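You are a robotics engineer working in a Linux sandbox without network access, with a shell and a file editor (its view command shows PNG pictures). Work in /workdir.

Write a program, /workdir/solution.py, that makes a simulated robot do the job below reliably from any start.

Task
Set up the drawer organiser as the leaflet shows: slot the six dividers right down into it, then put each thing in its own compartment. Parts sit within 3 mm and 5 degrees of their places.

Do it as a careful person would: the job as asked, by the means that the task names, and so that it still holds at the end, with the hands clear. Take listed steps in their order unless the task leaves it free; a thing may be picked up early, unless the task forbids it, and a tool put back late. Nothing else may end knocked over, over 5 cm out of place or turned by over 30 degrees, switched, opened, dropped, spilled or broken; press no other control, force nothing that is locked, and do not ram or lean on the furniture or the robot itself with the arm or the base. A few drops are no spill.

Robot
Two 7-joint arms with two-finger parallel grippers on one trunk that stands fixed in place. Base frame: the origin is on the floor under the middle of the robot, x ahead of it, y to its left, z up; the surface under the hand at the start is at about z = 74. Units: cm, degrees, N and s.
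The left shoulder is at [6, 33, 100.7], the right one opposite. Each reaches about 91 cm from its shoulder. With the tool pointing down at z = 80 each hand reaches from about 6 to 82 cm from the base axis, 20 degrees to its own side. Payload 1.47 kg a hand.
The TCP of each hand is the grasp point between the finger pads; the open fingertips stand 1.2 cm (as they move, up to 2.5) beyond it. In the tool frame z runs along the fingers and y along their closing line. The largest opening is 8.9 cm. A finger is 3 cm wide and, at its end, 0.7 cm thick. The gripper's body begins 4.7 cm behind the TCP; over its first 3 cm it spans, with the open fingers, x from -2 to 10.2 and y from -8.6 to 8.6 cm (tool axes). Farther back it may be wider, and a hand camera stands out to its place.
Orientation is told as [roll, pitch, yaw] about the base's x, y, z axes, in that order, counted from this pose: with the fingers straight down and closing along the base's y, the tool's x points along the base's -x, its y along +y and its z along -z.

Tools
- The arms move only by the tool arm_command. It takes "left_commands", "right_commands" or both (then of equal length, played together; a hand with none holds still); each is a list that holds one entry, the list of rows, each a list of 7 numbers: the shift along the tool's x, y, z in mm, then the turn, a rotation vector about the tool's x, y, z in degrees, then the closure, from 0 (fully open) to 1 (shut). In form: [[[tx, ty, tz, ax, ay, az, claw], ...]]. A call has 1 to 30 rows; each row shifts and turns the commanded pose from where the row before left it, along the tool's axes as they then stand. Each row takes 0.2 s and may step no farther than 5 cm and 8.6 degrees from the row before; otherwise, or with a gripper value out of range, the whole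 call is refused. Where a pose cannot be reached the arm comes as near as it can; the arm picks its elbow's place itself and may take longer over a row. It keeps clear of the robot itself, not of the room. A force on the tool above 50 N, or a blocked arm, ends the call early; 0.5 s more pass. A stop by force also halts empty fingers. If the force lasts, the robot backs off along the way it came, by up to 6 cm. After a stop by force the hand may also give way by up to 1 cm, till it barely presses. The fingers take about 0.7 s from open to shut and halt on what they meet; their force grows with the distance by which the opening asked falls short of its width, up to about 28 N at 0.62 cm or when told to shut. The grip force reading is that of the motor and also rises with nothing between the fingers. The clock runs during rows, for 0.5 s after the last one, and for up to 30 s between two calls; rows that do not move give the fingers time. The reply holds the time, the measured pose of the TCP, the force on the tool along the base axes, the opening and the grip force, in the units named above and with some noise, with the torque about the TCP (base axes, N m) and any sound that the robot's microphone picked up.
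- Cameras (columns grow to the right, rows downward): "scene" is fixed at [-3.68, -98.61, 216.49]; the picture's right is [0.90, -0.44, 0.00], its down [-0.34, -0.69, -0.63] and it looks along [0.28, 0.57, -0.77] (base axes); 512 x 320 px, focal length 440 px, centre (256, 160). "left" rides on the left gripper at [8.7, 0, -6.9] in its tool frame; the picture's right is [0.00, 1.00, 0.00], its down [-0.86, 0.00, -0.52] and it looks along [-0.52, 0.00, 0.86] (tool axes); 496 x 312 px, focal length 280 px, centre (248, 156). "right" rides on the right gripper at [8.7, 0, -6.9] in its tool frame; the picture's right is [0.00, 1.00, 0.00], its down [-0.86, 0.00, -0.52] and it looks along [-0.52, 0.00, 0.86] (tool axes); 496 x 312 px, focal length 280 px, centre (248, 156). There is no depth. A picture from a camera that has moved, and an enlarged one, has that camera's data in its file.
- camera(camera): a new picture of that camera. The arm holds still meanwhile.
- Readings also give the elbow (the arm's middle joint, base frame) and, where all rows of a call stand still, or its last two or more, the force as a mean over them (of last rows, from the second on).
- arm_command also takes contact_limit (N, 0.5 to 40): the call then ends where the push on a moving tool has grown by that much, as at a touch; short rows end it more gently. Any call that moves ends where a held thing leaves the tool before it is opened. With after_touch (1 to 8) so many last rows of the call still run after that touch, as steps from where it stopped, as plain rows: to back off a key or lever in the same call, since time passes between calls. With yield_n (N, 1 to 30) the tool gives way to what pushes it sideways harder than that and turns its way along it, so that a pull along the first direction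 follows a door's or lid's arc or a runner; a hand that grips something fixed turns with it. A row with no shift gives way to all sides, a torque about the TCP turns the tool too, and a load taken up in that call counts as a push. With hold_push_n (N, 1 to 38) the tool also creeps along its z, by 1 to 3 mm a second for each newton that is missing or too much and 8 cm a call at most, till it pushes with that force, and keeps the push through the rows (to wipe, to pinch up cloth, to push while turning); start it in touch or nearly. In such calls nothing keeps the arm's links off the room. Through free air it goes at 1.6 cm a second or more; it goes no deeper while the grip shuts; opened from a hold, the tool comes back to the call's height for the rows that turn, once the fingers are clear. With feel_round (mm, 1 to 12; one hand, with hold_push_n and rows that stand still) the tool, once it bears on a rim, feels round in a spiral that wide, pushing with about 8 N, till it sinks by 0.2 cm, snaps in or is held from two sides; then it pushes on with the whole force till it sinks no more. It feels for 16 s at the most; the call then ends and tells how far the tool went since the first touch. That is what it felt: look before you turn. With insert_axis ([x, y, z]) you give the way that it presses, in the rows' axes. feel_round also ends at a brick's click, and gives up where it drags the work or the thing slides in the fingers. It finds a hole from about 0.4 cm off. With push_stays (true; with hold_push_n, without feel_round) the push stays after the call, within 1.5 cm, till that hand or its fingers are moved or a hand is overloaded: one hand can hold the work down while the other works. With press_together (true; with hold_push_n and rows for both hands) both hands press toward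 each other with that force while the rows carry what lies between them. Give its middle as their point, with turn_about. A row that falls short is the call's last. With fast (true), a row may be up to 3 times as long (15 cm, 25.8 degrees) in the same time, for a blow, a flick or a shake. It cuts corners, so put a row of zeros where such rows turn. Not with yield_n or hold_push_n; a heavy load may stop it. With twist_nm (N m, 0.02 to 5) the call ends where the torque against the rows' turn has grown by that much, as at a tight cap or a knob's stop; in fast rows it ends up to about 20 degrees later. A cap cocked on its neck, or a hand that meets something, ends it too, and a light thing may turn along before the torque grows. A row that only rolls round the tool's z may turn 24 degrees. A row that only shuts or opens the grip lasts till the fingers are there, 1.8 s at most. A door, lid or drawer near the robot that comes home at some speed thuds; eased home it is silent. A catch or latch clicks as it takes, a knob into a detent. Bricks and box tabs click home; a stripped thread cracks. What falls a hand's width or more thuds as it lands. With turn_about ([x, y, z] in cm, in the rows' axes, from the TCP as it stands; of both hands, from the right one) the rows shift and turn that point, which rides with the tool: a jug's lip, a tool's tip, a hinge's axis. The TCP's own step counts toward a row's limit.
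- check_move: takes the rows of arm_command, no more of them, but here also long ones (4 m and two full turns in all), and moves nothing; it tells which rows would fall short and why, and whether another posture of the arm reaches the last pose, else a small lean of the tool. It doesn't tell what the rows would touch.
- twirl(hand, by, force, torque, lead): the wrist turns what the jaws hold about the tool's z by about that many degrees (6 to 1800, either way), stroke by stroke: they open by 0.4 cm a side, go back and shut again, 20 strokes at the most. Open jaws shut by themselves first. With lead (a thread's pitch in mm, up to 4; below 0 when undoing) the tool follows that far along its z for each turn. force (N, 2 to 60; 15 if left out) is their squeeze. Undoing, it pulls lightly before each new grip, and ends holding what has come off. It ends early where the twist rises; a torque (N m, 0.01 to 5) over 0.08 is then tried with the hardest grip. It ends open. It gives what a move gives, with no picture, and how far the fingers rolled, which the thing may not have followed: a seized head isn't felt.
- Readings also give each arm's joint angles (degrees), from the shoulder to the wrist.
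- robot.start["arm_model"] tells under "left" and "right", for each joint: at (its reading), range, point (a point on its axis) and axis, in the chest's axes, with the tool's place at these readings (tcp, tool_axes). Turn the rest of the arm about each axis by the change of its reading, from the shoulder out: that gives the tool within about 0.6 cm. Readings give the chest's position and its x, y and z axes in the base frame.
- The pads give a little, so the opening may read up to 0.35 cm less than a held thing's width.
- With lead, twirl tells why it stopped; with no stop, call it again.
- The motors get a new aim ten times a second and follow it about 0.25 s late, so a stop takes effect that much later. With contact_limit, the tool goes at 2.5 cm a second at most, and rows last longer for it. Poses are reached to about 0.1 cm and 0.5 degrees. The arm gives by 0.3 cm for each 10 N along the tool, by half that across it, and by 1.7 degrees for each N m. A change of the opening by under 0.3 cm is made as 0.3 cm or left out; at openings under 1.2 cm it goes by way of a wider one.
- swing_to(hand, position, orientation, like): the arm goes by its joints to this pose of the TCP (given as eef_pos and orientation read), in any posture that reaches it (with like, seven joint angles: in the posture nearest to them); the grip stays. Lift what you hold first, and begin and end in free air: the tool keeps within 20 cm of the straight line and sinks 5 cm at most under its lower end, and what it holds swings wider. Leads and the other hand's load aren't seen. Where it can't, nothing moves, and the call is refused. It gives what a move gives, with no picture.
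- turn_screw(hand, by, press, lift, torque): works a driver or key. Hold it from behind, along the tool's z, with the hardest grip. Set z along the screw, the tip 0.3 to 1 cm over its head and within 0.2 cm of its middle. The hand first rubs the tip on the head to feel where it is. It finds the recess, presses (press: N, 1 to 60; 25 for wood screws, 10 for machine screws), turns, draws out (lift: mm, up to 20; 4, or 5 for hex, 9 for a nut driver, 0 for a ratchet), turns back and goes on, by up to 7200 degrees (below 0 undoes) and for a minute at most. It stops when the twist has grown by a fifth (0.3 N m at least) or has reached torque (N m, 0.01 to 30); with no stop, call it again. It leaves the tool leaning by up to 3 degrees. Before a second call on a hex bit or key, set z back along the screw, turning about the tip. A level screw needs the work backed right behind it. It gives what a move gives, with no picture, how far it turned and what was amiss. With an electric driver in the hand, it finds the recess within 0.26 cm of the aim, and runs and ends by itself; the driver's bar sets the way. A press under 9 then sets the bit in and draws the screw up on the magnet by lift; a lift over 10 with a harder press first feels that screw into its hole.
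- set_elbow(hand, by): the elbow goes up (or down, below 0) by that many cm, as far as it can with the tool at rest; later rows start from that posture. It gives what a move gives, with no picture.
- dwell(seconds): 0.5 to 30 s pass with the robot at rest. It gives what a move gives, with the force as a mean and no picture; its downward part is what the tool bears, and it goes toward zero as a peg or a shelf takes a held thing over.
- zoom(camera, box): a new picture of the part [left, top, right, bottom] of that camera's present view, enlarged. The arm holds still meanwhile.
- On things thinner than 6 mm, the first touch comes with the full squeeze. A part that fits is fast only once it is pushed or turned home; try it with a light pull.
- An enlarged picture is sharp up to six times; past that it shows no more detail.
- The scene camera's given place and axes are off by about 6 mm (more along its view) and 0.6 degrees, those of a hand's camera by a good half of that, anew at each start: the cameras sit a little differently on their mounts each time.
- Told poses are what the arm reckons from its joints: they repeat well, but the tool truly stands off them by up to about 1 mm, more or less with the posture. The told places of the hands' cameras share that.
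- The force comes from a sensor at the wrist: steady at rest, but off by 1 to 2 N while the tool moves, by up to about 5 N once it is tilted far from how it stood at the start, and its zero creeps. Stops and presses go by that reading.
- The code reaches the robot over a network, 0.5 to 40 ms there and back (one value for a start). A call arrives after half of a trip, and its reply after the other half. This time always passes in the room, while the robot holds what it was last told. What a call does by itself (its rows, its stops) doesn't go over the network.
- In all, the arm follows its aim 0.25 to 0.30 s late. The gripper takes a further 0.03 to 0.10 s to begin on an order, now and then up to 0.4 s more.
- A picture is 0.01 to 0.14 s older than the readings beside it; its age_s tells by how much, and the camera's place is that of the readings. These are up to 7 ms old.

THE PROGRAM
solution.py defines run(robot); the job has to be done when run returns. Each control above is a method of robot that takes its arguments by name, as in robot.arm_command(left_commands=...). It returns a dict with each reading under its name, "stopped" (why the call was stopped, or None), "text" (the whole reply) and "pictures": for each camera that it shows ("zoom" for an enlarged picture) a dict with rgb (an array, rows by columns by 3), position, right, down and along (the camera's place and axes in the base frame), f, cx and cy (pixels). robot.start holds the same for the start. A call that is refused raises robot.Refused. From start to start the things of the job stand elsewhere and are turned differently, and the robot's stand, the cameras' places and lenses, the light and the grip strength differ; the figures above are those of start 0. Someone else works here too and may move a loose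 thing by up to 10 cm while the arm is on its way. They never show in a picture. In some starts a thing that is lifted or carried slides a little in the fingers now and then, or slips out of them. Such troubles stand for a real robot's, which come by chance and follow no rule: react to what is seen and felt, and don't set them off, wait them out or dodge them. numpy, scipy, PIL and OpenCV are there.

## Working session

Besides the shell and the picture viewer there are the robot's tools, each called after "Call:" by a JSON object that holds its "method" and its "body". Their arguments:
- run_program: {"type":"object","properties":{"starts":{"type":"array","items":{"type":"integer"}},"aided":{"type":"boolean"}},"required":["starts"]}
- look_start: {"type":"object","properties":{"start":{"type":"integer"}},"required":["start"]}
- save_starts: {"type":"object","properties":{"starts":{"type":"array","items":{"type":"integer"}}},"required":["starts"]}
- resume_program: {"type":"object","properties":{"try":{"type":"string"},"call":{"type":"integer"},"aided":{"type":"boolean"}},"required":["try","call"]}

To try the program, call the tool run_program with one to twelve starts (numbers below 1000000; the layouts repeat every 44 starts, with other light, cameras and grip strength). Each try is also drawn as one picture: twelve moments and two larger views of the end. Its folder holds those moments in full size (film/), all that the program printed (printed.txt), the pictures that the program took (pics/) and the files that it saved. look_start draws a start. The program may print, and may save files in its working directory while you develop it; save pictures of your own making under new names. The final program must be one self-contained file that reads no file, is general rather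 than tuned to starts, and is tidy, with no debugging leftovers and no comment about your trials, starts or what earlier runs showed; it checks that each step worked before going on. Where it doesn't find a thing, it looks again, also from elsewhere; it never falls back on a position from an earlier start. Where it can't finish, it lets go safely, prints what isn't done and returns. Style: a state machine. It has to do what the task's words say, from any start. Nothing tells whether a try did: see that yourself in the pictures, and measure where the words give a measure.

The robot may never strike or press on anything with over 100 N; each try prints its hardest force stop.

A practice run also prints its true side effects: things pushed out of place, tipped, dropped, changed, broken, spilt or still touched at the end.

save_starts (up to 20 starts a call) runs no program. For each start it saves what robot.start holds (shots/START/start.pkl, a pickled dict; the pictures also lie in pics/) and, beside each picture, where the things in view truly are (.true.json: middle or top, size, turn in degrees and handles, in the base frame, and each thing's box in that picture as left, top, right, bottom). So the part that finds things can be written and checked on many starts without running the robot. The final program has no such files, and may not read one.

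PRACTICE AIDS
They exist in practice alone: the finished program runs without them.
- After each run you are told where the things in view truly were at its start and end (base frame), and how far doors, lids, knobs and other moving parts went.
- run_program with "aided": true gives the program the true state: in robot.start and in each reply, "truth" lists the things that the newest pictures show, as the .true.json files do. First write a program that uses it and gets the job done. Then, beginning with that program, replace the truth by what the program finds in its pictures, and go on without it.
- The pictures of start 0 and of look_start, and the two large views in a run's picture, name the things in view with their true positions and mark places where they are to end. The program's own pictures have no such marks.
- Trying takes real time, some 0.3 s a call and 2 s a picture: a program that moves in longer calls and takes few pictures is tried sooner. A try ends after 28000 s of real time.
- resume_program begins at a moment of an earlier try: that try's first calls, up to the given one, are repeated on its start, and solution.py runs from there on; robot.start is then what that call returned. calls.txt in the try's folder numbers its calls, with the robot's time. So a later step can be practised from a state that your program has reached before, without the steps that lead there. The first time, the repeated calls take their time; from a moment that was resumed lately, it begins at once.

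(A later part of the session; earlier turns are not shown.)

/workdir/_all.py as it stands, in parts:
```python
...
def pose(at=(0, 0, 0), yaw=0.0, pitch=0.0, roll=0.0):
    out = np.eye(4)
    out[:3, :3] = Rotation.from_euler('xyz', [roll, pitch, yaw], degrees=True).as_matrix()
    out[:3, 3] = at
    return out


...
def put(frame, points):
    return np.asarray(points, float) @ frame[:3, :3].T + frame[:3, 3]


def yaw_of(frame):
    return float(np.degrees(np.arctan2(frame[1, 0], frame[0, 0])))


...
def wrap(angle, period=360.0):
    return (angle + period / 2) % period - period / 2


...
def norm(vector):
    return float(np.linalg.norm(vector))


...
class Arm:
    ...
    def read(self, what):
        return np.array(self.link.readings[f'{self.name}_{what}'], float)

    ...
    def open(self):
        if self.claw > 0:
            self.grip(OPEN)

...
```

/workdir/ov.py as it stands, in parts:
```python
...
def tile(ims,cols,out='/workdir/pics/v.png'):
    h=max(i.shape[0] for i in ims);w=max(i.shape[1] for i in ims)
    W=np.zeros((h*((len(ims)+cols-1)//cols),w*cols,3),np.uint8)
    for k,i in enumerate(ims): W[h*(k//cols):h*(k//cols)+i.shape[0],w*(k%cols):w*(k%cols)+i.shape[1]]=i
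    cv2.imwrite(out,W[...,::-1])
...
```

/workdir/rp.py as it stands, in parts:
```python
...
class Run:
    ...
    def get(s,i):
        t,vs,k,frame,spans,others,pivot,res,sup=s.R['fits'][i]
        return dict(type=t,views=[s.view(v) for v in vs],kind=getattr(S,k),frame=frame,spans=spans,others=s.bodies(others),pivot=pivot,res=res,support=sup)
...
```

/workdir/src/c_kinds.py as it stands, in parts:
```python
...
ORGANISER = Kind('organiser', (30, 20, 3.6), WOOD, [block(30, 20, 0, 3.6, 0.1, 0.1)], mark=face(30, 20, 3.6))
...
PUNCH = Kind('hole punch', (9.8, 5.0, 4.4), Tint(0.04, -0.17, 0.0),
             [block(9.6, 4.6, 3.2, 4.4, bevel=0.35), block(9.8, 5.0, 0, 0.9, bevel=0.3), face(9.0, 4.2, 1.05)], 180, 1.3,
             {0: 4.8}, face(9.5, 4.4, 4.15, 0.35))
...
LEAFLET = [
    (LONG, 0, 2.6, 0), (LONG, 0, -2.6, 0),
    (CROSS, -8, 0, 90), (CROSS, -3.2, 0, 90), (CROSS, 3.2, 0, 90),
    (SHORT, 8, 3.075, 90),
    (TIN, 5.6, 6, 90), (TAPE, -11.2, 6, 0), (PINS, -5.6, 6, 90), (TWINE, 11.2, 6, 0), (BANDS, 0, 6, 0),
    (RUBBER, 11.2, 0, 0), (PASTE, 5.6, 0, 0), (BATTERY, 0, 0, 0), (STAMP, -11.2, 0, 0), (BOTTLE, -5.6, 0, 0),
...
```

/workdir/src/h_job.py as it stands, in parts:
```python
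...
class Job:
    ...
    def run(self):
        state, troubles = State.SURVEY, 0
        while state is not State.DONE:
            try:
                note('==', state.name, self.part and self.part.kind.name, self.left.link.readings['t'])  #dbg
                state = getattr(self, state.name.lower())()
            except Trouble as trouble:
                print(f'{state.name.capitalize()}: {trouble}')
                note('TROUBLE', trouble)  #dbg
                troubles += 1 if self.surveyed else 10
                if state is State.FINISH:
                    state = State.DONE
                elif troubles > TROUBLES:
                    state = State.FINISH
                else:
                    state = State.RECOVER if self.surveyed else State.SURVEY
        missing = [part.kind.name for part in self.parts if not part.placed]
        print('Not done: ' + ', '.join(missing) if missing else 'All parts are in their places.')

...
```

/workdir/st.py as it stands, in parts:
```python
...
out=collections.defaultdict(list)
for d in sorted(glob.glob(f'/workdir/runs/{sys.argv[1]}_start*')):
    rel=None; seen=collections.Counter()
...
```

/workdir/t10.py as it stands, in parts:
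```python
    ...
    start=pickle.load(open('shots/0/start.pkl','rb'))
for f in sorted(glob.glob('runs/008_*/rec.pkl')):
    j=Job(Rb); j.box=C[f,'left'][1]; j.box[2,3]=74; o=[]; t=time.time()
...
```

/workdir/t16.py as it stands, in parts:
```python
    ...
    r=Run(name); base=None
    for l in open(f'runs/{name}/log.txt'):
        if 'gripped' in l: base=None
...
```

Call:
{"method": "run_program", "body": {"starts": [0,1,2,4,5,6,7,9,10,11,12,13], "aided": true}}

```text
start 0: the program ran to its end; ended at 1085 s after 601 calls; force stops 0; side effects: none; picture: runs/011_start0/film.png
truly, at the start (base frame, cm): drawer organiser middle [45.9, 5.0, 75.8], turned -90.0 degrees; long divider middle [49.5, 43.5, 76.0], turned 0.0 degrees; long divider middle [49.5, 40.3, 76.0], turned 0.0 degrees; cross divider middle [49.5, 37.1, 76.0], turned 0.0 degrees; cross divider middle [49.5, 33.9, 76.0], turned 0.0 degrees; cross divider middle [49.5, 30.7, 76.0], turned 0.0 degrees; short divider middle [49.5, 27.5, 76.0], turned 0.0 degrees; memo cube middle [45.2, -27.1, 76.5], turned 46.0 degrees; staple box middle [63.0, -6.7, 76.1], turned -87.0 degrees; paper clip tub middle [36.0, -37.2, 76.4], turned -12.0 degrees; hole punch middle [55.8, -17.7, 76.6], turned 2.0 degrees; address stamp middle [47.7, -37.0, 77.3], turned -68.0 degrees; correction fluid bottle middle [62.4, -1.1, 77.7], turned -57.0 degrees; battery carton middle [37.3, -28.2, 77.0], turned -100.0 degrees; paste pot middle [65.5, 13.6, 77.0], turned -74.0 degrees; block rubber middle [57.4, -36.3, 75.4], turned -113.0 degrees
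truly, at the end (base frame, cm): drawer organiser middle [46.0, 4.9, 75.8], turned -90.0 degrees; long divider middle [43.4, 4.9, 75.9], turned -90.0 degrees; long divider middle [48.6, 4.9, 75.9], turned -90.0 degrees; cross divider middle [46.0, 12.9, 75.9], turned 0.0 degrees; cross divider middle [46.0, 1.7, 75.9], turned 0.0 degrees; cross divider middle [46.0, 8.1, 75.9], turned 0.0 degrees; short divider middle [49.0, -3.2, 75.9], turned 0.0 degrees; memo cube middle [40.1, 16.2, 76.6], turned 90.0 degrees; staple box middle [40.0, 10.5, 76.2], turned -90.0 degrees; paper clip tub middle [39.9, 4.9, 76.5], turned -11.0 degrees; hole punch middle [39.9, -3.9, 76.7], turned 90.0 degrees; address stamp middle [46.0, 16.1, 77.4], turned -91.0 degrees; correction fluid bottle middle [46.0, 10.5, 77.8], turned -58.0 degrees; battery carton middle [46.0, 4.9, 77.1], turned -90.0 degrees; paste pot middle [45.9, -0.7, 77.1], turned -75.0 degrees; block rubber middle [46.0, -6.3, 75.5], turned -90.0 degrees
Place: the right hand was stopped: stopped in row 8 (right hand): the held thing left the tool; the commanded pose is now the measured one
All parts are in their places.

start 1: the program ran to its end; ended at 1033 s after 554 calls; force stops 0; side effects: none; picture: runs/011_start1/film.png
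truly, at the start (base frame, cm): drawer organiser middle [47.7, 16.5, 75.8], turned -91.0 degrees; long divider middle [54.5, 53.5, 76.0], turned 0.0 degrees; long divider middle [54.5, 50.3, 76.0], turned 0.0 degrees; cross divider middle [54.5, 47.1, 76.0], turned 0.0 degrees; cross divider middle [54.5, 43.9, 76.0], turned 0.0 degrees; cross divider middle [54.5, 40.7, 76.0], turned 0.0 degrees; short divider middle [54.5, 37.5, 76.0], turned 0.0 degrees; memo cube middle [53.7, -16.0, 76.5], turned -81.0 degrees; staple box middle [68.0, 3.3, 76.1], turned -87.0 degrees; paper clip tub middle [44.3, -25.2, 76.4], turned -90.0 degrees; hole punch middle [62.8, -6.2, 76.6], turned 0.0 degrees; address stamp middle [54.0, -25.2, 77.3], turned -70.0 degrees; correction fluid bottle middle [68.0, 10.3, 77.7], turned -90.0 degrees; battery carton middle [42.7, -14.3, 77.0], turned 169.0 degrees; paste pot middle [68.0, 24.3, 77.0], turned -90.0 degrees; block rubber middle [63.8, -24.8, 75.4], turned -115.0 degrees
truly, at the end (base frame, cm): drawer organiser middle [47.8, 16.4, 75.8], turned -91.0 degrees; long divider middle [45.2, 16.5, 75.9], turned -91.0 degrees; long divider middle [50.4, 16.4, 75.9], turned -91.0 degrees; cross divider middle [48.0, 24.4, 75.9], turned -1.0 degrees; cross divider middle [47.7, 13.2, 75.9], turned -1.0 degrees; cross divider middle [47.9, 19.6, 75.9], turned -1.0 degrees; short divider middle [50.7, 8.4, 75.9], turned -1.0 degrees; memo cube middle [42.0, 27.7, 76.6], turned -91.0 degrees; staple box middle [42.0, 22.2, 76.2], turned -91.0 degrees; paper clip tub middle [41.8, 16.7, 76.5], turned -91.0 degrees; hole punch middle [41.5, 7.7, 76.7], turned 88.0 degrees; address stamp middle [48.0, 27.6, 77.4], turned -91.0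 degrees; correction fluid bottle middle [48.0, 22.0, 77.8], turned -91.0 degrees; battery carton middle [47.8, 16.4, 77.1], turned -91.0 degrees; paste pot middle [47.7, 10.8, 77.1], turned -91.0 degrees; washi tape roll middle [54.1, 27.6, 76.0], turned -106.0 degrees
All parts are in their places.

start 2: the program ran to its end; ended at 1039 s after 571 calls; force stops 0; side effects: none; picture: runs/011_start2/film.png
truly, at the start (base frame, cm): drawer organiser middle [52.0, 4.4, 75.8], turned -90.0 degrees; long divider middle [59.5, 38.5, 76.0], turned 0.0 degrees; long divider middle [59.5, 35.3, 76.0], turned 0.0 degrees; cross divider middle [59.5, 32.1, 76.0], turned 0.0 degrees; cross divider middle [59.5, 28.9, 76.0], turned 0.0 degrees; cross divider middle [59.5, 25.7, 76.0], turned 0.0 degrees; short divider middle [59.5, 22.5, 76.0], turned 0.0 degrees; memo cube middle [58.7, -31.0, 76.5], turned -81.0 degrees; staple box middle [73.0, -11.7, 76.1], turned -87.0 degrees; paper clip tub middle [49.3, -40.2, 76.4], turned -90.0 degrees; hole punch middle [67.8, -21.2, 76.6], turned 0.0 degrees; address stamp middle [59.0, -40.2, 77.3], turned -70.0 degrees; correction fluid bottle middle [73.0, -4.7, 77.7], turned -90.0 degrees; battery carton middle [49.0, -31.0, 77.0], turned -102.0 degrees; paste pot middle [73.0, 9.3, 77.0], turned -90.0 degrees; block rubber middle [66.1, -41.1, 75.4], turned -56.0 degrees
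truly, at the end (base frame, cm): drawer organiser middle [51.9, 4.4, 75.8], turned -90.0 degrees; long divider middle [49.3, 4.3, 75.9], turned -90.0 degrees; long divider middle [54.5, 4.3, 75.9], turned -90.0 degrees; cross divider middle [51.9, 7.6, 75.9], turned 0.0 degrees; cross divider middle [52.0, 1.1, 75.9], turned 0.0 degrees; cross divider middle [51.9, 12.4, 75.9], turned 0.0 degrees; short divider middle [55.0, -3.7, 75.9], turned 0.0 degrees; staple box middle [45.9, 9.9, 76.2], turned -89.0 degrees; correction fluid bottle middle [51.9, 10.0, 77.8], turned -90.0 degrees; paste pot middle [52.0, -1.2, 77.1], turned -91.0 degrees; block rubber middle [52.0, -6.9, 75.5], turned -90.0 degrees; washi tape roll middle [57.8, 15.6, 76.0], turned -60.0 degrees; drawing pin box middle [57.9, 10.0, 76.2], turned -90.0 degrees; rubber band tub middle [58.0, 4.4, 76.8], turned -60.0 degrees; stamp tin middle [58.0, -1.3, 75.7], turned -90.0 degrees; twine spool middle [58.0, -6.8, 76.8], turned -89.0 degrees
All parts are in their places.

start 4: the program ran to its end; ended at 1158 s after 608 calls; force stops 0; side effects: none; picture: runs/011_start4/film.png
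truly, at the start (base frame, cm): drawer organiser middle [48.9, 18.0, 75.8], turned -91.0 degrees; long divider middle [54.8, 53.7, 76.0], turned 0.0 degrees; long divider middle [54.8, 50.5, 76.0], turned 0.0 degrees; cross divider middle [54.8, 47.3, 76.0], turned 0.0 degrees; cross divider middle [54.9, 44.1, 76.0], turned 0.0 degrees; cross divider middle [54.9, 40.9, 76.0], turned 0.0 degrees; short divider middle [54.9, 37.7, 76.0], turned 0.0 degrees; memo cube middle [57.0, -16.9, 76.5], turned -82.0 degrees; staple box middle [68.0, 3.3, 76.1], turned -87.0 degrees; paper clip tub middle [44.3, -25.2, 76.4], turned -90.0 degrees; hole punch middle [62.8, -6.2, 76.6], turned 0.0 degrees; address stamp middle [56.3, -26.8, 77.3], turned -159.0 degrees; correction fluid bottle middle [69.6, 9.2, 77.7], turned -162.0 degrees; battery carton middle [44.0, -16.0, 77.0], turned -102.0 degrees; paste pot middle [68.0, 24.3, 77.0], turned -90.0 degrees; block rubber middle [63.8, -24.8, 75.4], turned -115.0 degrees
truly, at the end (base frame, cm): drawer organiser middle [48.9, 17.9, 75.8], turned -92.0 degrees; long divider middle [46.3, 18.0, 75.9], turned -92.0 degrees; long divider middle [51.5, 17.9, 75.9], turned -92.0 degrees; cross divider middle [48.8, 14.7, 75.9], turned -2.0 degrees; cross divider middle [49.0, 21.1, 75.9], turned -2.0 degrees; cross divider middle [49.2, 25.9, 75.9], turned -2.0 degrees; short divider middle [51.7, 9.9, 75.9], turned -2.0 degrees; memo cube middle [43.2, 29.3, 76.6], turned -92.0 degrees; staple box middle [43.1, 23.7, 76.2], turned -91.0 degrees; paper clip tub middle [42.9, 18.1, 76.5], turned -47.0 degrees; hole punch middle [42.5, 9.3, 76.7], turned 88.0 degrees; address stamp middle [49.3, 29.1, 77.4], turned -92.0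 degrees; correction fluid bottle middle [49.0, 23.6, 77.8], turned -165.0 degrees; battery carton middle [48.8, 17.9, 77.1], turned -91.0 degrees; paste pot middle [48.7, 12.2, 77.1], turned -92.0 degrees; washi tape roll middle [55.4, 28.9, 76.0], turned -92.0 degrees
All parts are in their places.

start 5: the program ran to its end; ended at 1058 s after 590 calls; force stops 0; side effects: none; picture: runs/011_start5/film.png
truly, at the start (base frame, cm): drawer organiser middle [47.3, 13.1, 75.8], turned -88.0 degrees; long divider middle [54.5, 48.5, 76.0], turned 0.0 degrees; long divider middle [54.5, 45.3, 76.0], turned 0.0 degrees; cross divider middle [54.5, 42.1, 76.0], turned 0.0 degrees; cross divider middle [54.5, 38.9, 76.0], turned 0.0 degrees; cross divider middle [54.5, 35.7, 76.0], turned 0.0 degrees; short divider middle [54.5, 32.5, 76.0], turned 0.0 degrees; memo cube middle [55.5, -21.5, 76.5], turned 129.0 degrees; staple box middle [68.0, -1.7, 76.1], turned -87.0 degrees; paper clip tub middle [44.3, -30.2, 76.4], turned -90.0 degrees; hole punch middle [62.8, -11.2, 76.6], turned 0.0 degrees; address stamp middle [54.0, -30.2, 77.3], turned -70.0 degrees; correction fluid bottle middle [68.0, 5.3, 77.7], turned -90.0 degrees; battery carton middle [44.0, -21.0, 77.0], turned -102.0 degrees; paste pot middle [68.0, 19.3, 77.0], turned -90.0 degrees; block rubber middle [63.8, -29.8, 75.4], turned -115.0 degrees
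truly, at the end (base frame, cm): drawer organiser middle [47.4, 13.1, 75.8], turned -88.0 degrees; long divider middle [44.7, 13.0, 75.9], turned -88.0 degrees; long divider middle [49.9, 13.1, 75.9], turned -88.0 degrees; cross divider middle [47.1, 21.0, 75.9], turned 2.0 degrees; cross divider middle [47.5, 9.8, 75.9], turned 2.0 degrees; cross divider middle [47.3, 16.2, 75.9], turned 2.0 degrees; short divider middle [50.6, 5.2, 75.9], turned 2.0 degrees; memo cube middle [41.0, 24.0, 76.6], turned -178.0 degrees; staple box middle [41.1, 18.4, 76.2], turned -88.0 degrees; hole punch middle [41.6, 4.1, 76.7], turned 92.0 degrees; address stamp middle [47.0, 24.2, 77.4], turned -89.0 degrees; correction fluid bottle middle [47.1, 18.7, 77.8], turned -89.0 degrees; battery carton middle [47.4, 13.0, 77.1], turned -88.0 degrees; paste pot middle [47.6, 7.3, 77.1], turned -104.0 degrees; block rubber middle [47.6, 1.9, 75.5], turned -89.0 degrees; washi tape roll middle [53.0, 24.4, 76.0], turned -59.0 degrees
Pick: the fingers did not close on the block rubber
All parts are in their places.

start 6: the program ran to its end; ended at 1032 s after 556 calls; force stops 0; side effects: none; picture: runs/011_start6/film.png
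truly, at the start (base frame, cm): drawer organiser middle [42.9, 15.1, 75.8], turned -93.0 degrees; long divider middle [47.5, 54.4, 76.0], turned -1.0 degrees; long divider middle [47.5, 51.2, 76.0], turned -1.0 degrees; cross divider middle [47.5, 48.0, 76.0], turned -1.0 degrees; cross divider middle [47.4, 44.8, 76.0], turned -1.0 degrees; cross divider middle [47.4, 41.6, 76.0], turned -1.0 degrees; short divider middle [47.4, 38.4, 76.0], turned -1.0 degrees; memo cube middle [46.7, -17.1, 76.5], turned -79.0 degrees; staple box middle [63.0, 3.3, 76.1], turned -87.0 degrees; paper clip tub middle [37.7, -26.7, 76.4], turned -88.0 degrees; hole punch middle [55.4, -7.0, 76.6], turned 2.0 degrees; address stamp middle [47.3, -26.3, 77.3], turned -68.0 degrees; correction fluid bottle middle [61.9, 8.4, 77.7], turned -87.0 degrees; battery carton middle [37.0, -17.5, 77.0], turned -100.0 degrees; paste pot middle [63.0, 24.3, 77.0], turned -90.0 degrees; block rubber middle [57.1, -25.6, 75.4], turned -113.0 degrees
truly, at the end (base frame, cm): drawer organiser middle [42.9, 15.0, 75.8], turned -93.0 degrees; long divider middle [45.5, 14.9, 75.9], turned -93.0 degrees; long divider middle [40.3, 15.1, 75.9], turned -93.0 degrees; cross divider middle [42.7, 11.8, 75.9], turned -3.0 degrees; cross divider middle [43.4, 23.0, 75.9], turned -3.0 degrees; cross divider middle [43.1, 18.2, 75.9], turned -3.0 degrees; short divider middle [45.6, 6.8, 75.9], turned -3.0 degrees; memo cube middle [37.5, 26.6, 76.6], turned -93.0 degrees; staple box middle [37.2, 20.9, 76.2], turned -94.0 degrees; paper clip tub middle [36.8, 15.3, 76.5], turned -90.0 degrees; hole punch middle [36.4, 6.5, 76.7], turned 87.0 degrees; address stamp middle [43.5, 26.2, 77.4], turned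 -93.0 degrees; correction fluid bottle middle [43.3, 20.7, 77.8], turned -90.0 degrees; battery carton middle [43.0, 15.0, 77.1], turned -93.0 degrees; paste pot middle [42.6, 9.4, 77.1], turned -93.0 degrees; block rubber middle [42.4, 3.8, 75.5], turned -92.0 degrees
All parts are in their places.

start 7: the program ran to its end; ended at 1156 s after 610 calls; force stops 0; side effects: none; picture: runs/011_start7/film.png
truly, at the start (base frame, cm): drawer organiser middle [53.7, 11.7, 75.8], turned -86.0 degrees; long divider middle [59.5, 48.5, 76.0], turned 0.0 degrees; long divider middle [59.5, 45.3, 76.0], turned 0.0 degrees; cross divider middle [59.5, 42.1, 76.0], turned 0.0 degrees; cross divider middle [59.5, 38.9, 76.0], turned 0.0 degrees; cross divider middle [59.5, 35.7, 76.0], turned 0.0 degrees; short divider middle [59.5, 32.5, 76.0], turned 0.0 degrees; memo cube middle [58.3, -24.5, 76.5], turned -98.0 degrees; staple box middle [73.0, -1.7, 76.1], turned -87.0 degrees; paper clip tub middle [48.7, -31.5, 76.4], turned -92.0 degrees; hole punch middle [68.0, -13.3, 76.6], turned -2.0 degrees; address stamp middle [58.4, -31.9, 77.3], turned -72.0 degrees; correction fluid bottle middle [73.0, 5.3, 77.7], turned -90.0 degrees; battery carton middle [48.8, -22.3, 77.0], turned -104.0 degrees; paste pot middle [74.6, 18.1, 77.0], turned 44.0 degrees; block rubber middle [67.0, -31.1, 75.4], turned -15.0 degrees
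truly, at the end (base frame, cm): drawer organiser middle [53.7, 11.7, 75.8], turned -86.0 degrees; long divider middle [51.1, 11.5, 75.9], turned -86.0 degrees; long divider middle [56.3, 11.8, 75.9], turned -87.0 degrees; cross divider middle [53.5, 14.9, 75.9], turned 3.0 degrees; cross divider middle [53.2, 19.7, 75.9], turned 4.0 degrees; cross divider middle [53.9, 8.5, 75.9], turned 4.0 degrees; short divider middle [57.2, 3.8, 75.9], turned 4.0 degrees; memo cube middle [47.0, 22.5, 76.6], turned -87.0 degrees; staple box middle [47.4, 16.9, 76.2], turned -87.0 degrees; paper clip tub middle [47.7, 11.1, 76.5], turned -89.0 degrees; hole punch middle [48.1, 2.5, 76.7], turned 94.0 degrees; address stamp middle [52.9, 22.9, 77.4], turned -86.0 degrees; correction fluid bottle middle [53.4, 17.2, 77.8], turned -87.0 degrees; battery carton middle [53.6, 11.7, 77.1], turned -87.0 degrees; paste pot middle [54.0, 6.1, 77.1], turned 33.0 degrees; block rubber middle [54.4, 0.5, 75.5], turned -87.0 degrees
All parts are in their places.

start 9: the program ran to its end; ended at 1110 s after 584 calls; force stops 0; side effects: none; picture: runs/011_start9/film.png
truly, at the start (base frame, cm): drawer organiser middle [52.7, 10.6, 75.8], turned -89.0 degrees; long divider middle [59.5, 48.5, 76.0], turned 0.0 degrees; long divider middle [59.5, 45.3, 76.0], turned 0.0 degrees; cross divider middle [59.5, 42.1, 76.0], turned 0.0 degrees; cross divider middle [59.5, 38.9, 76.0], turned 0.0 degrees; cross divider middle [59.5, 35.7, 76.0], turned 0.0 degrees; short divider middle [59.5, 32.5, 76.0], turned 0.0 degrees; memo cube middle [59.6, -19.8, 76.5], turned -176.0 degrees; staple box middle [73.0, -1.7, 76.1], turned -87.0 degrees; paper clip tub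 middle [49.3, -30.2, 76.4], turned -90.0 degrees; hole punch middle [67.8, -11.2, 76.6], turned 0.0 degrees; address stamp middle [59.0, -30.2, 77.3], turned -70.0 degrees; correction fluid bottle middle [73.0, 5.3, 77.7], turned -90.0 degrees; battery carton middle [49.0, -21.0, 77.0], turned -102.0 degrees; paste pot middle [73.0, 19.3, 77.0], turned -90.0 degrees; block rubber middle [66.3, -28.9, 75.4], turned 78.0 degrees
truly, at the end (base frame, cm): drawer organiser middle [52.8, 10.7, 75.8], turned -89.0 degrees; long divider middle [50.2, 10.7, 75.9], turned -89.0 degrees; long divider middle [55.4, 10.8, 75.9], turned -89.0 degrees; cross divider middle [52.6, 18.7, 75.9], turned 1.0 degrees; cross divider middle [52.9, 7.5, 75.9], turned 1.0 degrees; cross divider middle [52.8, 13.9, 75.9], turned 1.0 degrees; short divider middle [56.0, 2.8, 75.9], turned 1.0 degrees; memo cube middle [46.6, 21.8, 76.6], turned -179.0 degrees; staple box middle [46.7, 16.2, 76.2], turned -89.0 degrees; paper clip tub middle [46.9, 10.7, 76.5], turned -89.0 degrees; hole punch middle [46.9, 1.8, 76.7], turned 91.0 degrees; address stamp middle [52.7, 21.9, 77.4], turned -87.0 degrees; correction fluid bottle middle [52.7, 16.3, 77.8], turned -90.0 degrees; battery carton middle [52.9, 10.7, 77.1], turned -88.0 degrees; paste pot middle [53.0, 5.2, 77.1], turned -108.0 degrees; block rubber middle [53.0, -0.5, 75.5], turned 92.0 degrees
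Pick: the right hand was stopped: stopped in row 10 (right hand): the force on the tool changed by as much as was asked; the commanded pose now lies on the row's line, as far along as the tool got
All parts are in their places.

start 10: the program ran to its end; ended at 1021 s after 557 calls; force stops 0; side effects: none; picture: runs/011_start10/film.png
truly, at the start (base frame, cm): drawer organiser middle [48.9, 10.3, 75.8], turned -89.0 degrees; long divider middle [54.5, 48.5, 76.0], turned 0.0 degrees; long divider middle [54.5, 45.3, 76.0], turned 0.0 degrees; cross divider middle [54.5, 42.1, 76.0], turned 0.0 degrees; cross divider middle [54.5, 38.9, 76.0], turned 0.0 degrees; cross divider middle [54.5, 35.7, 76.0], turned 0.0 degrees; short divider middle [54.5, 32.5, 76.0], turned 0.0 degrees; memo cube middle [53.3, -19.8, 76.5], turned 134.0 degrees; staple box middle [68.0, -1.7, 76.1], turned -87.0 degrees; paper clip tub middle [44.3, -30.2, 76.4], turned -90.0 degrees; hole punch middle [62.8, -11.2, 76.6], turned 0.0 degrees; address stamp middle [54.0, -30.2, 77.3], turned -70.0 degrees; correction fluid bottle middle [68.0, 5.3, 77.7], turned -90.0 degrees; battery carton middle [44.0, -21.0, 77.0], turned -102.0 degrees; paste pot middle [68.0, 19.3, 77.0], turned -90.0 degrees; block rubber middle [64.1, -32.0, 75.4], turned 33.0 degrees
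truly, at the end (base frame, cm): drawer organiser middle [49.0, 10.2, 75.8], turned -89.0 degrees; long divider middle [46.4, 10.2, 75.9], turned -89.0 degrees; long divider middle [51.6, 10.2, 75.9], turned -89.0 degrees; cross divider middle [48.9, 18.2, 75.9], turned 1.0 degrees; cross divider middle [49.0, 7.0, 75.9], turned 0.0 degrees; cross divider middle [49.0, 13.4, 75.9], turned 1.0 degrees; short divider middle [52.1, 2.3, 75.9], turned 1.0 degrees; memo cube middle [42.9, 21.4, 76.6], turned -179.0 degrees; staple box middle [43.0, 15.7, 76.2], turned -89.0 degrees; paper clip tub middle [43.0, 10.1, 76.5], turned -44.0 degrees; hole punch middle [43.0, 1.4, 76.7], turned 91.0 degrees; address stamp middle [48.9, 21.5, 77.4], turned -89.0 degrees; correction fluid bottle middle [49.0, 15.8, 77.8], turned -90.0 degrees; battery carton middle [49.0, 10.1, 77.1], turned -89.0 degrees; paste pot middle [49.0, 4.6, 77.1], turned -106.0 degrees; block rubber middle [49.1, -0.9, 75.5], turned 91.0 degrees
All parts are in their places.

start 11: the program ran to its end; ended at 1039 s after 570 calls; force stops 0; side effects: none; picture: runs/011_start11/film.png
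truly, at the start (base frame, cm): drawer organiser middle [48.3, -4.3, 75.8], turned 89.0 degrees; long divider middle [53.2, 34.4, 76.0], turned 2.0 degrees; long divider middle [53.3, 31.2, 76.0], turned 2.0 degrees; cross divider middle [53.4, 28.0, 76.0], turned 2.0 degrees; cross divider middle [53.5, 24.8, 76.0], turned 2.0 degrees; cross divider middle [53.6, 21.6, 76.0], turned 2.0 degrees; short divider middle [53.7, 18.4, 76.0], turned 2.0 degrees; memo cube middle [53.7, -36.0, 76.5], turned -81.0 degrees; staple box middle [68.0, -16.7, 76.1], turned -87.0 degrees; paper clip tub middle [44.3, -45.2, 76.4], turned -90.0 degrees; hole punch middle [62.8, -26.2, 76.6], turned 0.0 degrees; address stamp middle [54.0, -45.2, 77.3], turned -70.0 degrees; correction fluid bottle middle [68.0, -9.7, 77.7], turned -90.0 degrees; battery carton middle [44.0, -36.0, 77.0], turned -102.0 degrees; paste pot middle [68.0, 4.3, 77.0], turned -90.0 degrees; block rubber middle [64.0, -46.7, 75.4], turned 108.0 degrees
truly, at the end (base frame, cm): drawer organiser middle [48.3, -4.4, 75.8], turned 89.0 degrees; long divider middle [45.7, -4.3, 75.9], turned -91.0 degrees; long divider middle [50.9, -4.4, 75.9], turned -91.0 degrees; cross divider middle [48.2, -7.6, 75.9], turned -1.0 degrees; cross divider middle [48.4, 3.6, 75.9], turned -1.0 degrees; cross divider middle [48.4, -1.2, 75.9], turned -1.0 degrees; short divider middle [51.2, -12.5, 75.9], turned -1.0 degrees; memo cube middle [42.6, 7.0, 76.6], turned -92.0 degrees; staple box middle [42.4, 1.3, 76.2], turned -91.0 degrees; paper clip tub middle [42.3, -4.3, 76.5], turned -17.0 degrees; hole punch middle [42.0, -13.2, 76.7], turned 89.0 degrees; address stamp middle [48.6, 6.8, 77.4], turned -92.0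 degrees; correction fluid bottle middle [48.4, 1.1, 77.8], turned -88.0 degrees; battery carton middle [48.3, -4.4, 77.1], turned -91.0 degrees; paste pot middle [48.2, -10.0, 77.1], turned -92.0 degrees; block rubber middle [48.1, -15.7, 75.5], turned 89.0 degrees
Place: the right hand was stopped: stopped in row 4 (right hand): the held thing left the tool; the commanded pose is now the measured one
All parts are in their places.

start 12: the program ran to its end; ended at 1121 s after 607 calls; force stops 0; side effects: none; picture: runs/011_start12/film.png
truly, at the start (base frame, cm): drawer organiser middle [54.3, -4.0, 75.8], turned -83.0 degrees; long divider middle [58.2, 33.9, 76.0], turned 0.0 degrees; long divider middle [58.2, 30.7, 76.0], turned 0.0 degrees; cross divider middle [58.2, 27.5, 76.0], turned 0.0 degrees; cross divider middle [58.2, 24.3, 76.0], turned 0.0 degrees; cross divider middle [58.3, 21.1, 76.0], turned 0.0 degrees; short divider middle [58.3, 17.9, 76.0], turned 0.0 degrees; memo cube middle [57.5, -37.5, 76.5], turned 89.0 degrees; staple box middle [71.6, -15.1, 76.1], turned 78.0 degrees; paper clip tub middle [48.6, -46.3, 76.4], turned -95.0 degrees; hole punch middle [68.8, -29.1, 76.6], turned -5.0 degrees; address stamp middle [58.2, -47.2, 77.3], turned -75.0 degrees; correction fluid bottle middle [73.0, -9.7, 77.7], turned -90.0 degrees; battery carton middle [48.9, -34.4, 77.0], turned 28.0 degrees; paste pot middle [73.0, 4.3, 77.0], turned -90.0 degrees; block rubber middle [66.5, -46.6, 75.4], turned -30.0 degrees
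truly, at the end (base frame, cm): drawer organiser middle [54.2, -4.1, 75.8], turned -83.0 degrees; long divider middle [51.7, -4.5, 75.9], turned -83.0 degrees; long divider middle [56.8, -3.8, 75.9], turned -83.0 degrees; cross divider middle [53.3, 3.8, 75.9], turned 7.0 degrees; cross divider middle [53.8, -0.9, 75.9], turned 7.0 degrees; cross divider middle [54.7, -7.3, 75.9], turned 7.0 degrees; short divider middle [58.3, -11.8, 75.9], turned 7.0 degrees; memo cube middle [46.9, 6.3, 76.6], turned 97.0 degrees; staple box middle [47.6, 0.6, 76.2], turned 97.0 degrees; paper clip tub middle [48.2, -4.7, 76.5], turned -14.0 degrees; hole punch middle [49.3, -13.7, 76.7], turned 97.0 degrees; address stamp middle [52.9, 6.9, 77.4], turned -83.0 degrees; correction fluid bottle middle [53.5, 1.4, 77.8], turned -83.0 degrees; battery carton middle [54.3, -4.1, 77.1], turned 97.0 degrees; paste pot middle [54.9, -9.8, 77.1], turned -100.0 degrees; block rubber middle [55.6, -15.3, 75.5], turned -83.0 degrees
Pick: the fingers did not close on the rubber band tub
All parts are in their places.

start 13: the program ran to its end; ended at 1200 s after 636 calls; force stops 0; side effects: none; picture: runs/011_start13/film.png
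truly, at the start (base frame, cm): drawer organiser middle [55.3, 14.0, 75.8], turned -94.0 degrees; long divider middle [59.5, 53.5, 76.0], turned 0.0 degrees; long divider middle [59.5, 50.3, 76.0], turned 0.0 degrees; cross divider middle [59.5, 47.1, 76.0], turned 0.0 degrees; cross divider middle [59.5, 43.9, 76.0], turned 0.0 degrees; cross divider middle [59.5, 40.7, 76.0], turned 0.0 degrees; short divider middle [59.5, 37.5, 76.0], turned 0.0 degrees; memo cube middle [52.4, -19.6, 76.5], turned 92.0 degrees; staple box middle [73.0, 3.3, 76.1], turned -87.0 degrees; paper clip tub middle [48.6, -27.7, 76.4], turned -89.0 degrees; hole punch middle [66.8, -8.4, 76.6], turned 1.0 degrees; address stamp middle [60.4, -18.1, 77.3], turned 96.0 degrees; correction fluid bottle middle [76.0, 8.9, 77.7], turned -64.0 degrees; battery carton middle [45.5, -20.1, 77.0], turned 100.0 degrees; paste pot middle [73.0, 24.3, 77.0], turned -90.0 degrees; block rubber middle [68.1, -27.0, 75.4], turned -114.0 degrees
truly, at the end (base frame, cm): drawer organiser middle [55.3, 13.9, 75.8], turned -94.0 degrees; long divider middle [57.9, 13.7, 75.9], turned -94.0 degrees; long divider middle [52.7, 14.1, 75.9], turned -94.0 degrees; cross divider middle [55.1, 10.7, 75.9], turned -4.0 degrees; cross divider middle [55.9, 21.8, 75.9], turned -4.0 degrees; cross divider middle [55.5, 17.1, 75.9], turned -4.0 degrees; short divider middle [57.8, 5.7, 75.9], turned -4.0 degrees; memo cube middle [50.0, 25.5, 76.6], turned 86.0 degrees; staple box middle [49.7, 19.9, 76.2], turned -94.0 degrees; paper clip tub middle [49.3, 14.3, 76.5], turned -107.0 degrees; hole punch middle [48.6, 5.6, 76.7], turned 86.0 degrees; address stamp middle [56.1, 25.1, 77.4], turned 85.0 degrees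; correction fluid bottle middle [55.6, 19.5, 77.8], turned -67.0 degrees; battery carton middle [55.4, 13.9, 77.1], turned 86.0 degrees; paste pot middle [55.0, 8.3, 77.1], turned -95.0 degrees; block rubber middle [54.5, 2.7, 75.5], turned -94.0 degrees
Pick: the right hand was stopped: stopped in row 10 (right hand): the force on the tool changed by as much as was asked; the commanded pose now lies on the row's line, as far along as the tool got
All parts are in their places.
```

```bash
cd /workdir && cat > score.py <<'E'
from lib import *
import os,re
for d in sorted(glob.glob(f'/workdir/runs/{sys.argv[1]}_start*'),key=lambda s:int(s.split('start')[1])):
    R=pickle.load(open(d+'/rec.pkl','rb')); last={}
    for v in R['views']:
        names={t['name'] for t in v['truth']}
        for n in names: last[n]=[t for t in v['truth'] if t['name']==n]
    o=last['drawer organiser'][0]; log=open(d+'/log.txt').read()
    # organiser yaw from the cross dividers and things is too coarse: use the reported one refined by least squares
    P,Q,N=[],[],[]
    box0=pose((*o['centre'][:2],74),wrap(o['yaw']+90,180)-90)
    for k,u,v,turn in LEAFLET:
        if k is PUNCH: v=-6
        if k.name not in last: print('   unseen',k.name); continue
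        t=min(last[k.name],key=lambda t:norm(put(box0,(u,v,0))[:2]-t['centre'][:2]))
        P.append((u,v,0)); Q.append(t['centre']); N.append((k,t,turn))
    P,Q=np.array(P),np.array(Q)
    dy=min(np.arange(-.55,.56,.05),key=lambda a:np.minimum(np.linalg.norm((put(box0@pose(yaw=a),P)-Q)[:,:2],axis=1),.3).sum()); box=box0@pose(yaw=dy)
    E=np.linalg.norm((put(box,P)-Q)[:,:2],axis=1); out=[]
    for e,(k,t,turn) in zip(E,N):
        y=wrap(t['yaw']+(90 if t['size'][1]>t['size'][0] else 0)-yaw_of(box)-turn,min(k.period,180)) if k.period else 0
        z=t['centre'][2]-74.5-k.size[2]/2
        if e>.17 or abs(y)>2.4 or abs(z)>.11 or t['tilt']>1: out.append('%s %.1fmm %.0fdeg z%.1f t%d'%(k.name,10*e,y,z,t['tilt']))
    print(os.path.basename(d),'wall',re.findall(r'wall (\d+)',log)[-1],'mean %.1f max %.1f'%(10*E.mean(),10*E.max()),'nudges',log.count('== NUDGE'),'blocked',log.count('BLOCKED'),'troubles',log.count('TROUBLE'),out)
E
python score.py 011; ls shots/11 shots/11/pics
```

```text
   unseen stamp tin
   unseen washi tape roll
   unseen drawing pin box
   unseen twine spool
   unseen rubber band tub
011_start0 wall 990 mean 0.4 max 1.4 nudges 2 blocked 1 troubles 1 []
   unseen stamp tin
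   unseen drawing pin box
   unseen twine spool
   unseen rubber band tub
011_start1 wall 979 mean 0.6 max 1.6 nudges 1 blocked 0 troubles 0 []
   unseen stamp tin
   unseen washi tape roll
   unseen drawing pin box
   unseen twine spool
   unseen rubber band tub
011_start2 wall 993 mean 0.8 max 1.4 nudges 0 blocked 0 troubles 0 []
   unseen stamp tin
   unseen washi tape roll
   unseen drawing pin box
   unseen twine spool
   unseen rubber band tub
011_start4 wall 1133 mean 0.6 max 1.4 nudges 1 blocked 0 troubles 0 []
   unseen stamp tin
   unseen drawing pin box
   unseen twine spool
   unseen rubber band tub
011_start5 wall 973 mean 1.2 max 2.0 nudges 1 blocked 1 troubles 1 ['block rubber 1.7mm -1deg z0.0 t0', 'paste pot 2.0mm 0deg z-0.0 t0']
   unseen stamp tin
   unseen drawing pin box
   unseen twine spool
   unseen rubber band tub
011_start6 wall 933 mean 0.7 max 1.8 nudges 1 blocked 1 troubles 0 ['washi tape roll 1.8mm 0deg z0.0 t0']
   unseen stamp tin
   unseen drawing pin box
   unseen twine spool
   unseen rubber band tub
011_start7 wall 1126 mean 0.7 max 2.2 nudges 2 blocked 0 troubles 0 ['paper clip tub 2.2mm 0deg z0.0 t0']
   unseen stamp tin
   unseen washi tape roll
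   unseen drawing pin box
   unseen twine spool
   unseen rubber band tub
011_start9 wall 1038 mean 0.6 max 1.4 nudges 0 blocked 0 troubles 1 []
   unseen stamp tin
   unseen washi tape roll
   unseen drawing pin box
   unseen twine spool
   unseen rubber band tub
011_start10 wall 932 mean 0.6 max 1.0 nudges 1 blocked 0 troubles 0 []
   unseen stamp tin
   unseen washi tape roll
   unseen drawing pin box
   unseen twine spool
   unseen rubber band tub
011_start11 wall 970 mean 0.6 max 1.7 nudges 0 blocked 0 troubles 1 ['hole punch 1.7mm 0deg z0.0 t0']
   unseen stamp tin
   unseen washi tape roll
   unseen drawing pin box
   unseen twine spool
   unseen rubber band tub
011_start12 wall 1000 mean 1.0 max 1.5 nudges 1 blocked 1 troubles 1 []
   unseen stamp tin
   unseen washi tape roll
   unseen drawing pin box
   unseen twine spool
   unseen rubber band tub
011_start13 wall 1115 mean 0.5 max 1.2 nudges 3 blocked 0 troubles 1 []
shots/11:
pics
start.pkl

shots/11/pics:
000_left.json
000_left.png
000_left.true.json
000_right.json
000_right.png
000_right.true.json
000_scene.json
000_scene.png
000_scene.true.json
```

Call:
{"method": "look_start", "body": {"start": 11}}

```text
t: 0.0
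left_eef_pos: [45.7, 7.28, 101.79]
left_orientation: [0.0, 0.0, 0.1]
left_contact_force: [0.0, 0.0, 0.0]
left_moment: [0.0, 0.0, 0.0]
left_width: 8.88
left_grasp_force: 0.1
left_joint angles: [28.9, -0.9, 4.0, 109.5, 0.1, 71.4, -147.1]
left_elbow: [9.99, 30.4, 130.1]
right_eef_pos: [43.32, -31.29, 101.59]
right_orientation: [0.0, -0.1, 0.0]
right_contact_force: [0.0, 0.0, 0.0]
right_moment: [0.0, 0.0, 0.0]
right_width: 8.88
right_grasp_force: 0.0
right_joint angles: [-65.3, -38.9, 52.9, 127.3, 30.6, 80.1, 154.9]
right_elbow: [3.19, -16.79, 125.48]
chest position: [-0.02, 0.0, 100.71]
chest axes: [[1.0, 0.0004, 0.0], [-0.0004, 1.0, 0.0], [0.0, 0.0, 1.0]]
pictures: runs/012_start11/pics/000_scene.png, runs/012_start11/pics/000_right.png, runs/012_start11/pics/000_left.png
```

```bash
cd /workdir && python -c "
import cv2,numpy as np
a=cv2.resize(cv2.imread('runs/012_start11/pics/000_scene.png'),None,fx=2.9,fy=2.9,interpolation=cv2.INTER_CUBIC)
b=np.hstack([cv2.resize(cv2.imread('runs/012_start11/pics/000_%s.png'%s),(742,467)) for s in('left','right')])
cv2.imwrite('pics/v.png',np.vstack([a[:,:1484],b]))"; python -c "
import json
d=json.load(open('/workdir/shots/11/pics/000_scene.true.json'))
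print(d if not isinstance(d,list) else d[0]); 
"| cut -c1-1500; for s in $(seq 0 19); do python -c "
import json,glob
for f in sorted(glob.glob('/workdir/shots/$s/pics/*.true.json')):
    d=json.load(open(f)); d=d if isinstance(d,list) else d['things']
    o=[t for t in d if 'organiser' in t['name']]
    if o: print($s,o[0]['yaw'],end='; '); break
"; done
```

```text
{'time_s': 0.0, 'things': [{'name': 'drawer organiser', 'centre': [48.3, -4.3, 75.8], 'size': [30.0, 20.0, 3.6], 'yaw': 89.0, 'tilt': 0, 'foot_top_z': [74.0, 77.6], 'box': [193, 113, 261, 204]}, {'name': 'long divider', 'centre': [53.2, 34.4, 76.0], 'size': [28.9, 0.4, 2.8], 'yaw': 2.0, 'tilt': 0, 'foot_top_z': [74.6, 77.4], 'box': [169, 35, 248, 69]}, {'name': 'long divider', 'centre': [53.3, 31.2, 76.0], 'size': [28.9, 0.4, 2.8], 'yaw': 2.0, 'tilt': 0, 'foot_top_z': [74.6, 77.4], 'box': [172, 41, 252, 75]}, {'name': 'cross divider', 'centre': [53.4, 28.0, 76.0], 'size': [18.9, 0.4, 2.8], 'yaw': 2.0, 'tilt': 0, 'foot_top_z': [74.6, 77.4], 'box': [190, 52, 243, 77]}, {'name': 'cross divider', 'centre': [53.5, 24.8, 76.0], 'size': [18.9, 0.4, 2.8], 'yaw': 2.0, 'tilt': 0, 'foot_top_z': [74.6, 77.4], 'box': [194, 59, 247, 84]}, {'name': 'cross divider', 'centre': [53.6, 21.6, 76.0], 'size': [18.9, 0.4, 2.8], 'yaw': 2.0, 'tilt': 0, 'foot_top_z': [74.6, 77.4], 'box': [197, 65, 251, 91]}, {'name': 'short divider', 'centre': [53.7, 18.4, 76.0], 'size': [12.8, 0.4, 2.8], 'yaw': 2.0, 'tilt': 0, 'foot_top_z': [74.6, 77.4], 'box': [230, 75, 247, 83]}, {'name': 'memo cube', 'centre': [53.7, -36.0, 76.5], 'size': [5.1, 5.1, 4.2], 'yaw': -81.0, 'tilt': 0, 'foot_top_z': [74.4, 78.6], 'box': [297, 217, 327, 248]}, {'name': 'staple box', 'centre': [68.0, -16.7, 76.1], 'size': [3.6, 5.6, 3.4], 'yaw': -87.0, 'tilt': 0, 'foot_top_z':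 [74.4, 77.8], 'box': [310, 143, 335, 166]}, {'name': 'paper cl
0 -90.0; 1 -91.0; 2 -90.0; 3 -87.0; 4 -91.0; 5 -88.0; 6 -93.0; 7 -86.0; 8 -91.0; 9 -89.0; 10 -89.0; 11 89.0; 12 -83.0; 13 -94.0; 14 -91.0; 15 -90.0; 16 -91.0; 17 -88.0; 18 -93.0; 19 -92.0; 
```

View /workdir/pics/v.png

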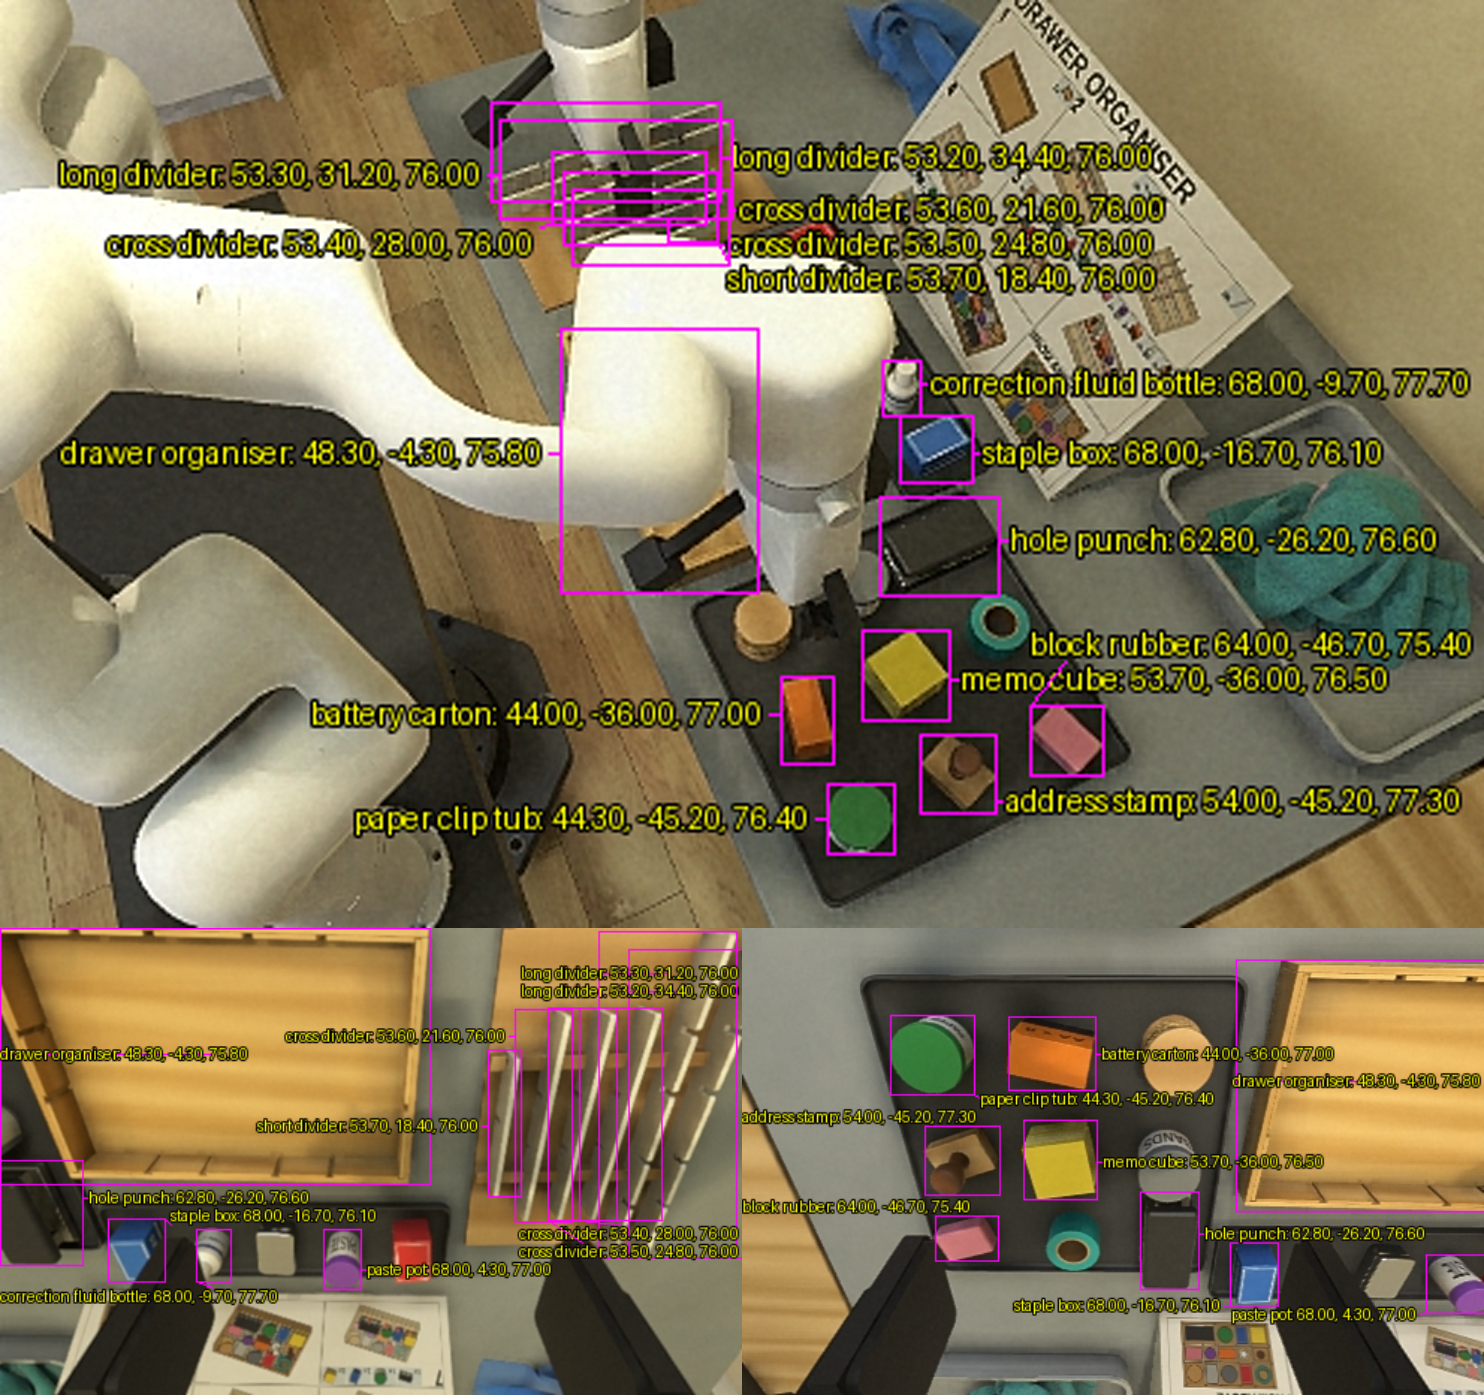

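```bash
cd /workdir && cat > t17.py <<'E'
from rp import *
ims=[]
for name in ['011_start11','011_start10']:
    r=Run(name); R=r.R
    o=[t for t in R['views'][1]['truth'] if 'organ' in t['name']][0]
    box=pose((*o['centre'][:2],74),wrap(o['yaw']+90,180)-90)
    for i,f in enumerate(R['fits']):
        if f[2]=='ORGANISER' and f[0]=='fit' and f[5]==[] and i<11 and i in(1,4,5): ims.append((r.get(i)['views'][0].rgb*255).astype(np.uint8))
    for i in range(12,30):
        g=r.get(i)
        if g['kind'] is ORGANISER and g['views'][0].focal>300: ims.append((g['views'][0].rgb*255).astype(np.uint8)); break
ims=[cv2.resize(i,(744,468),interpolation=cv2.INTER_CUBIC) for i in ims]
tile([ims[k] for k in (0,4,2,6,3,7)],2)
E
python t17.py
```

```text
(no output)
```

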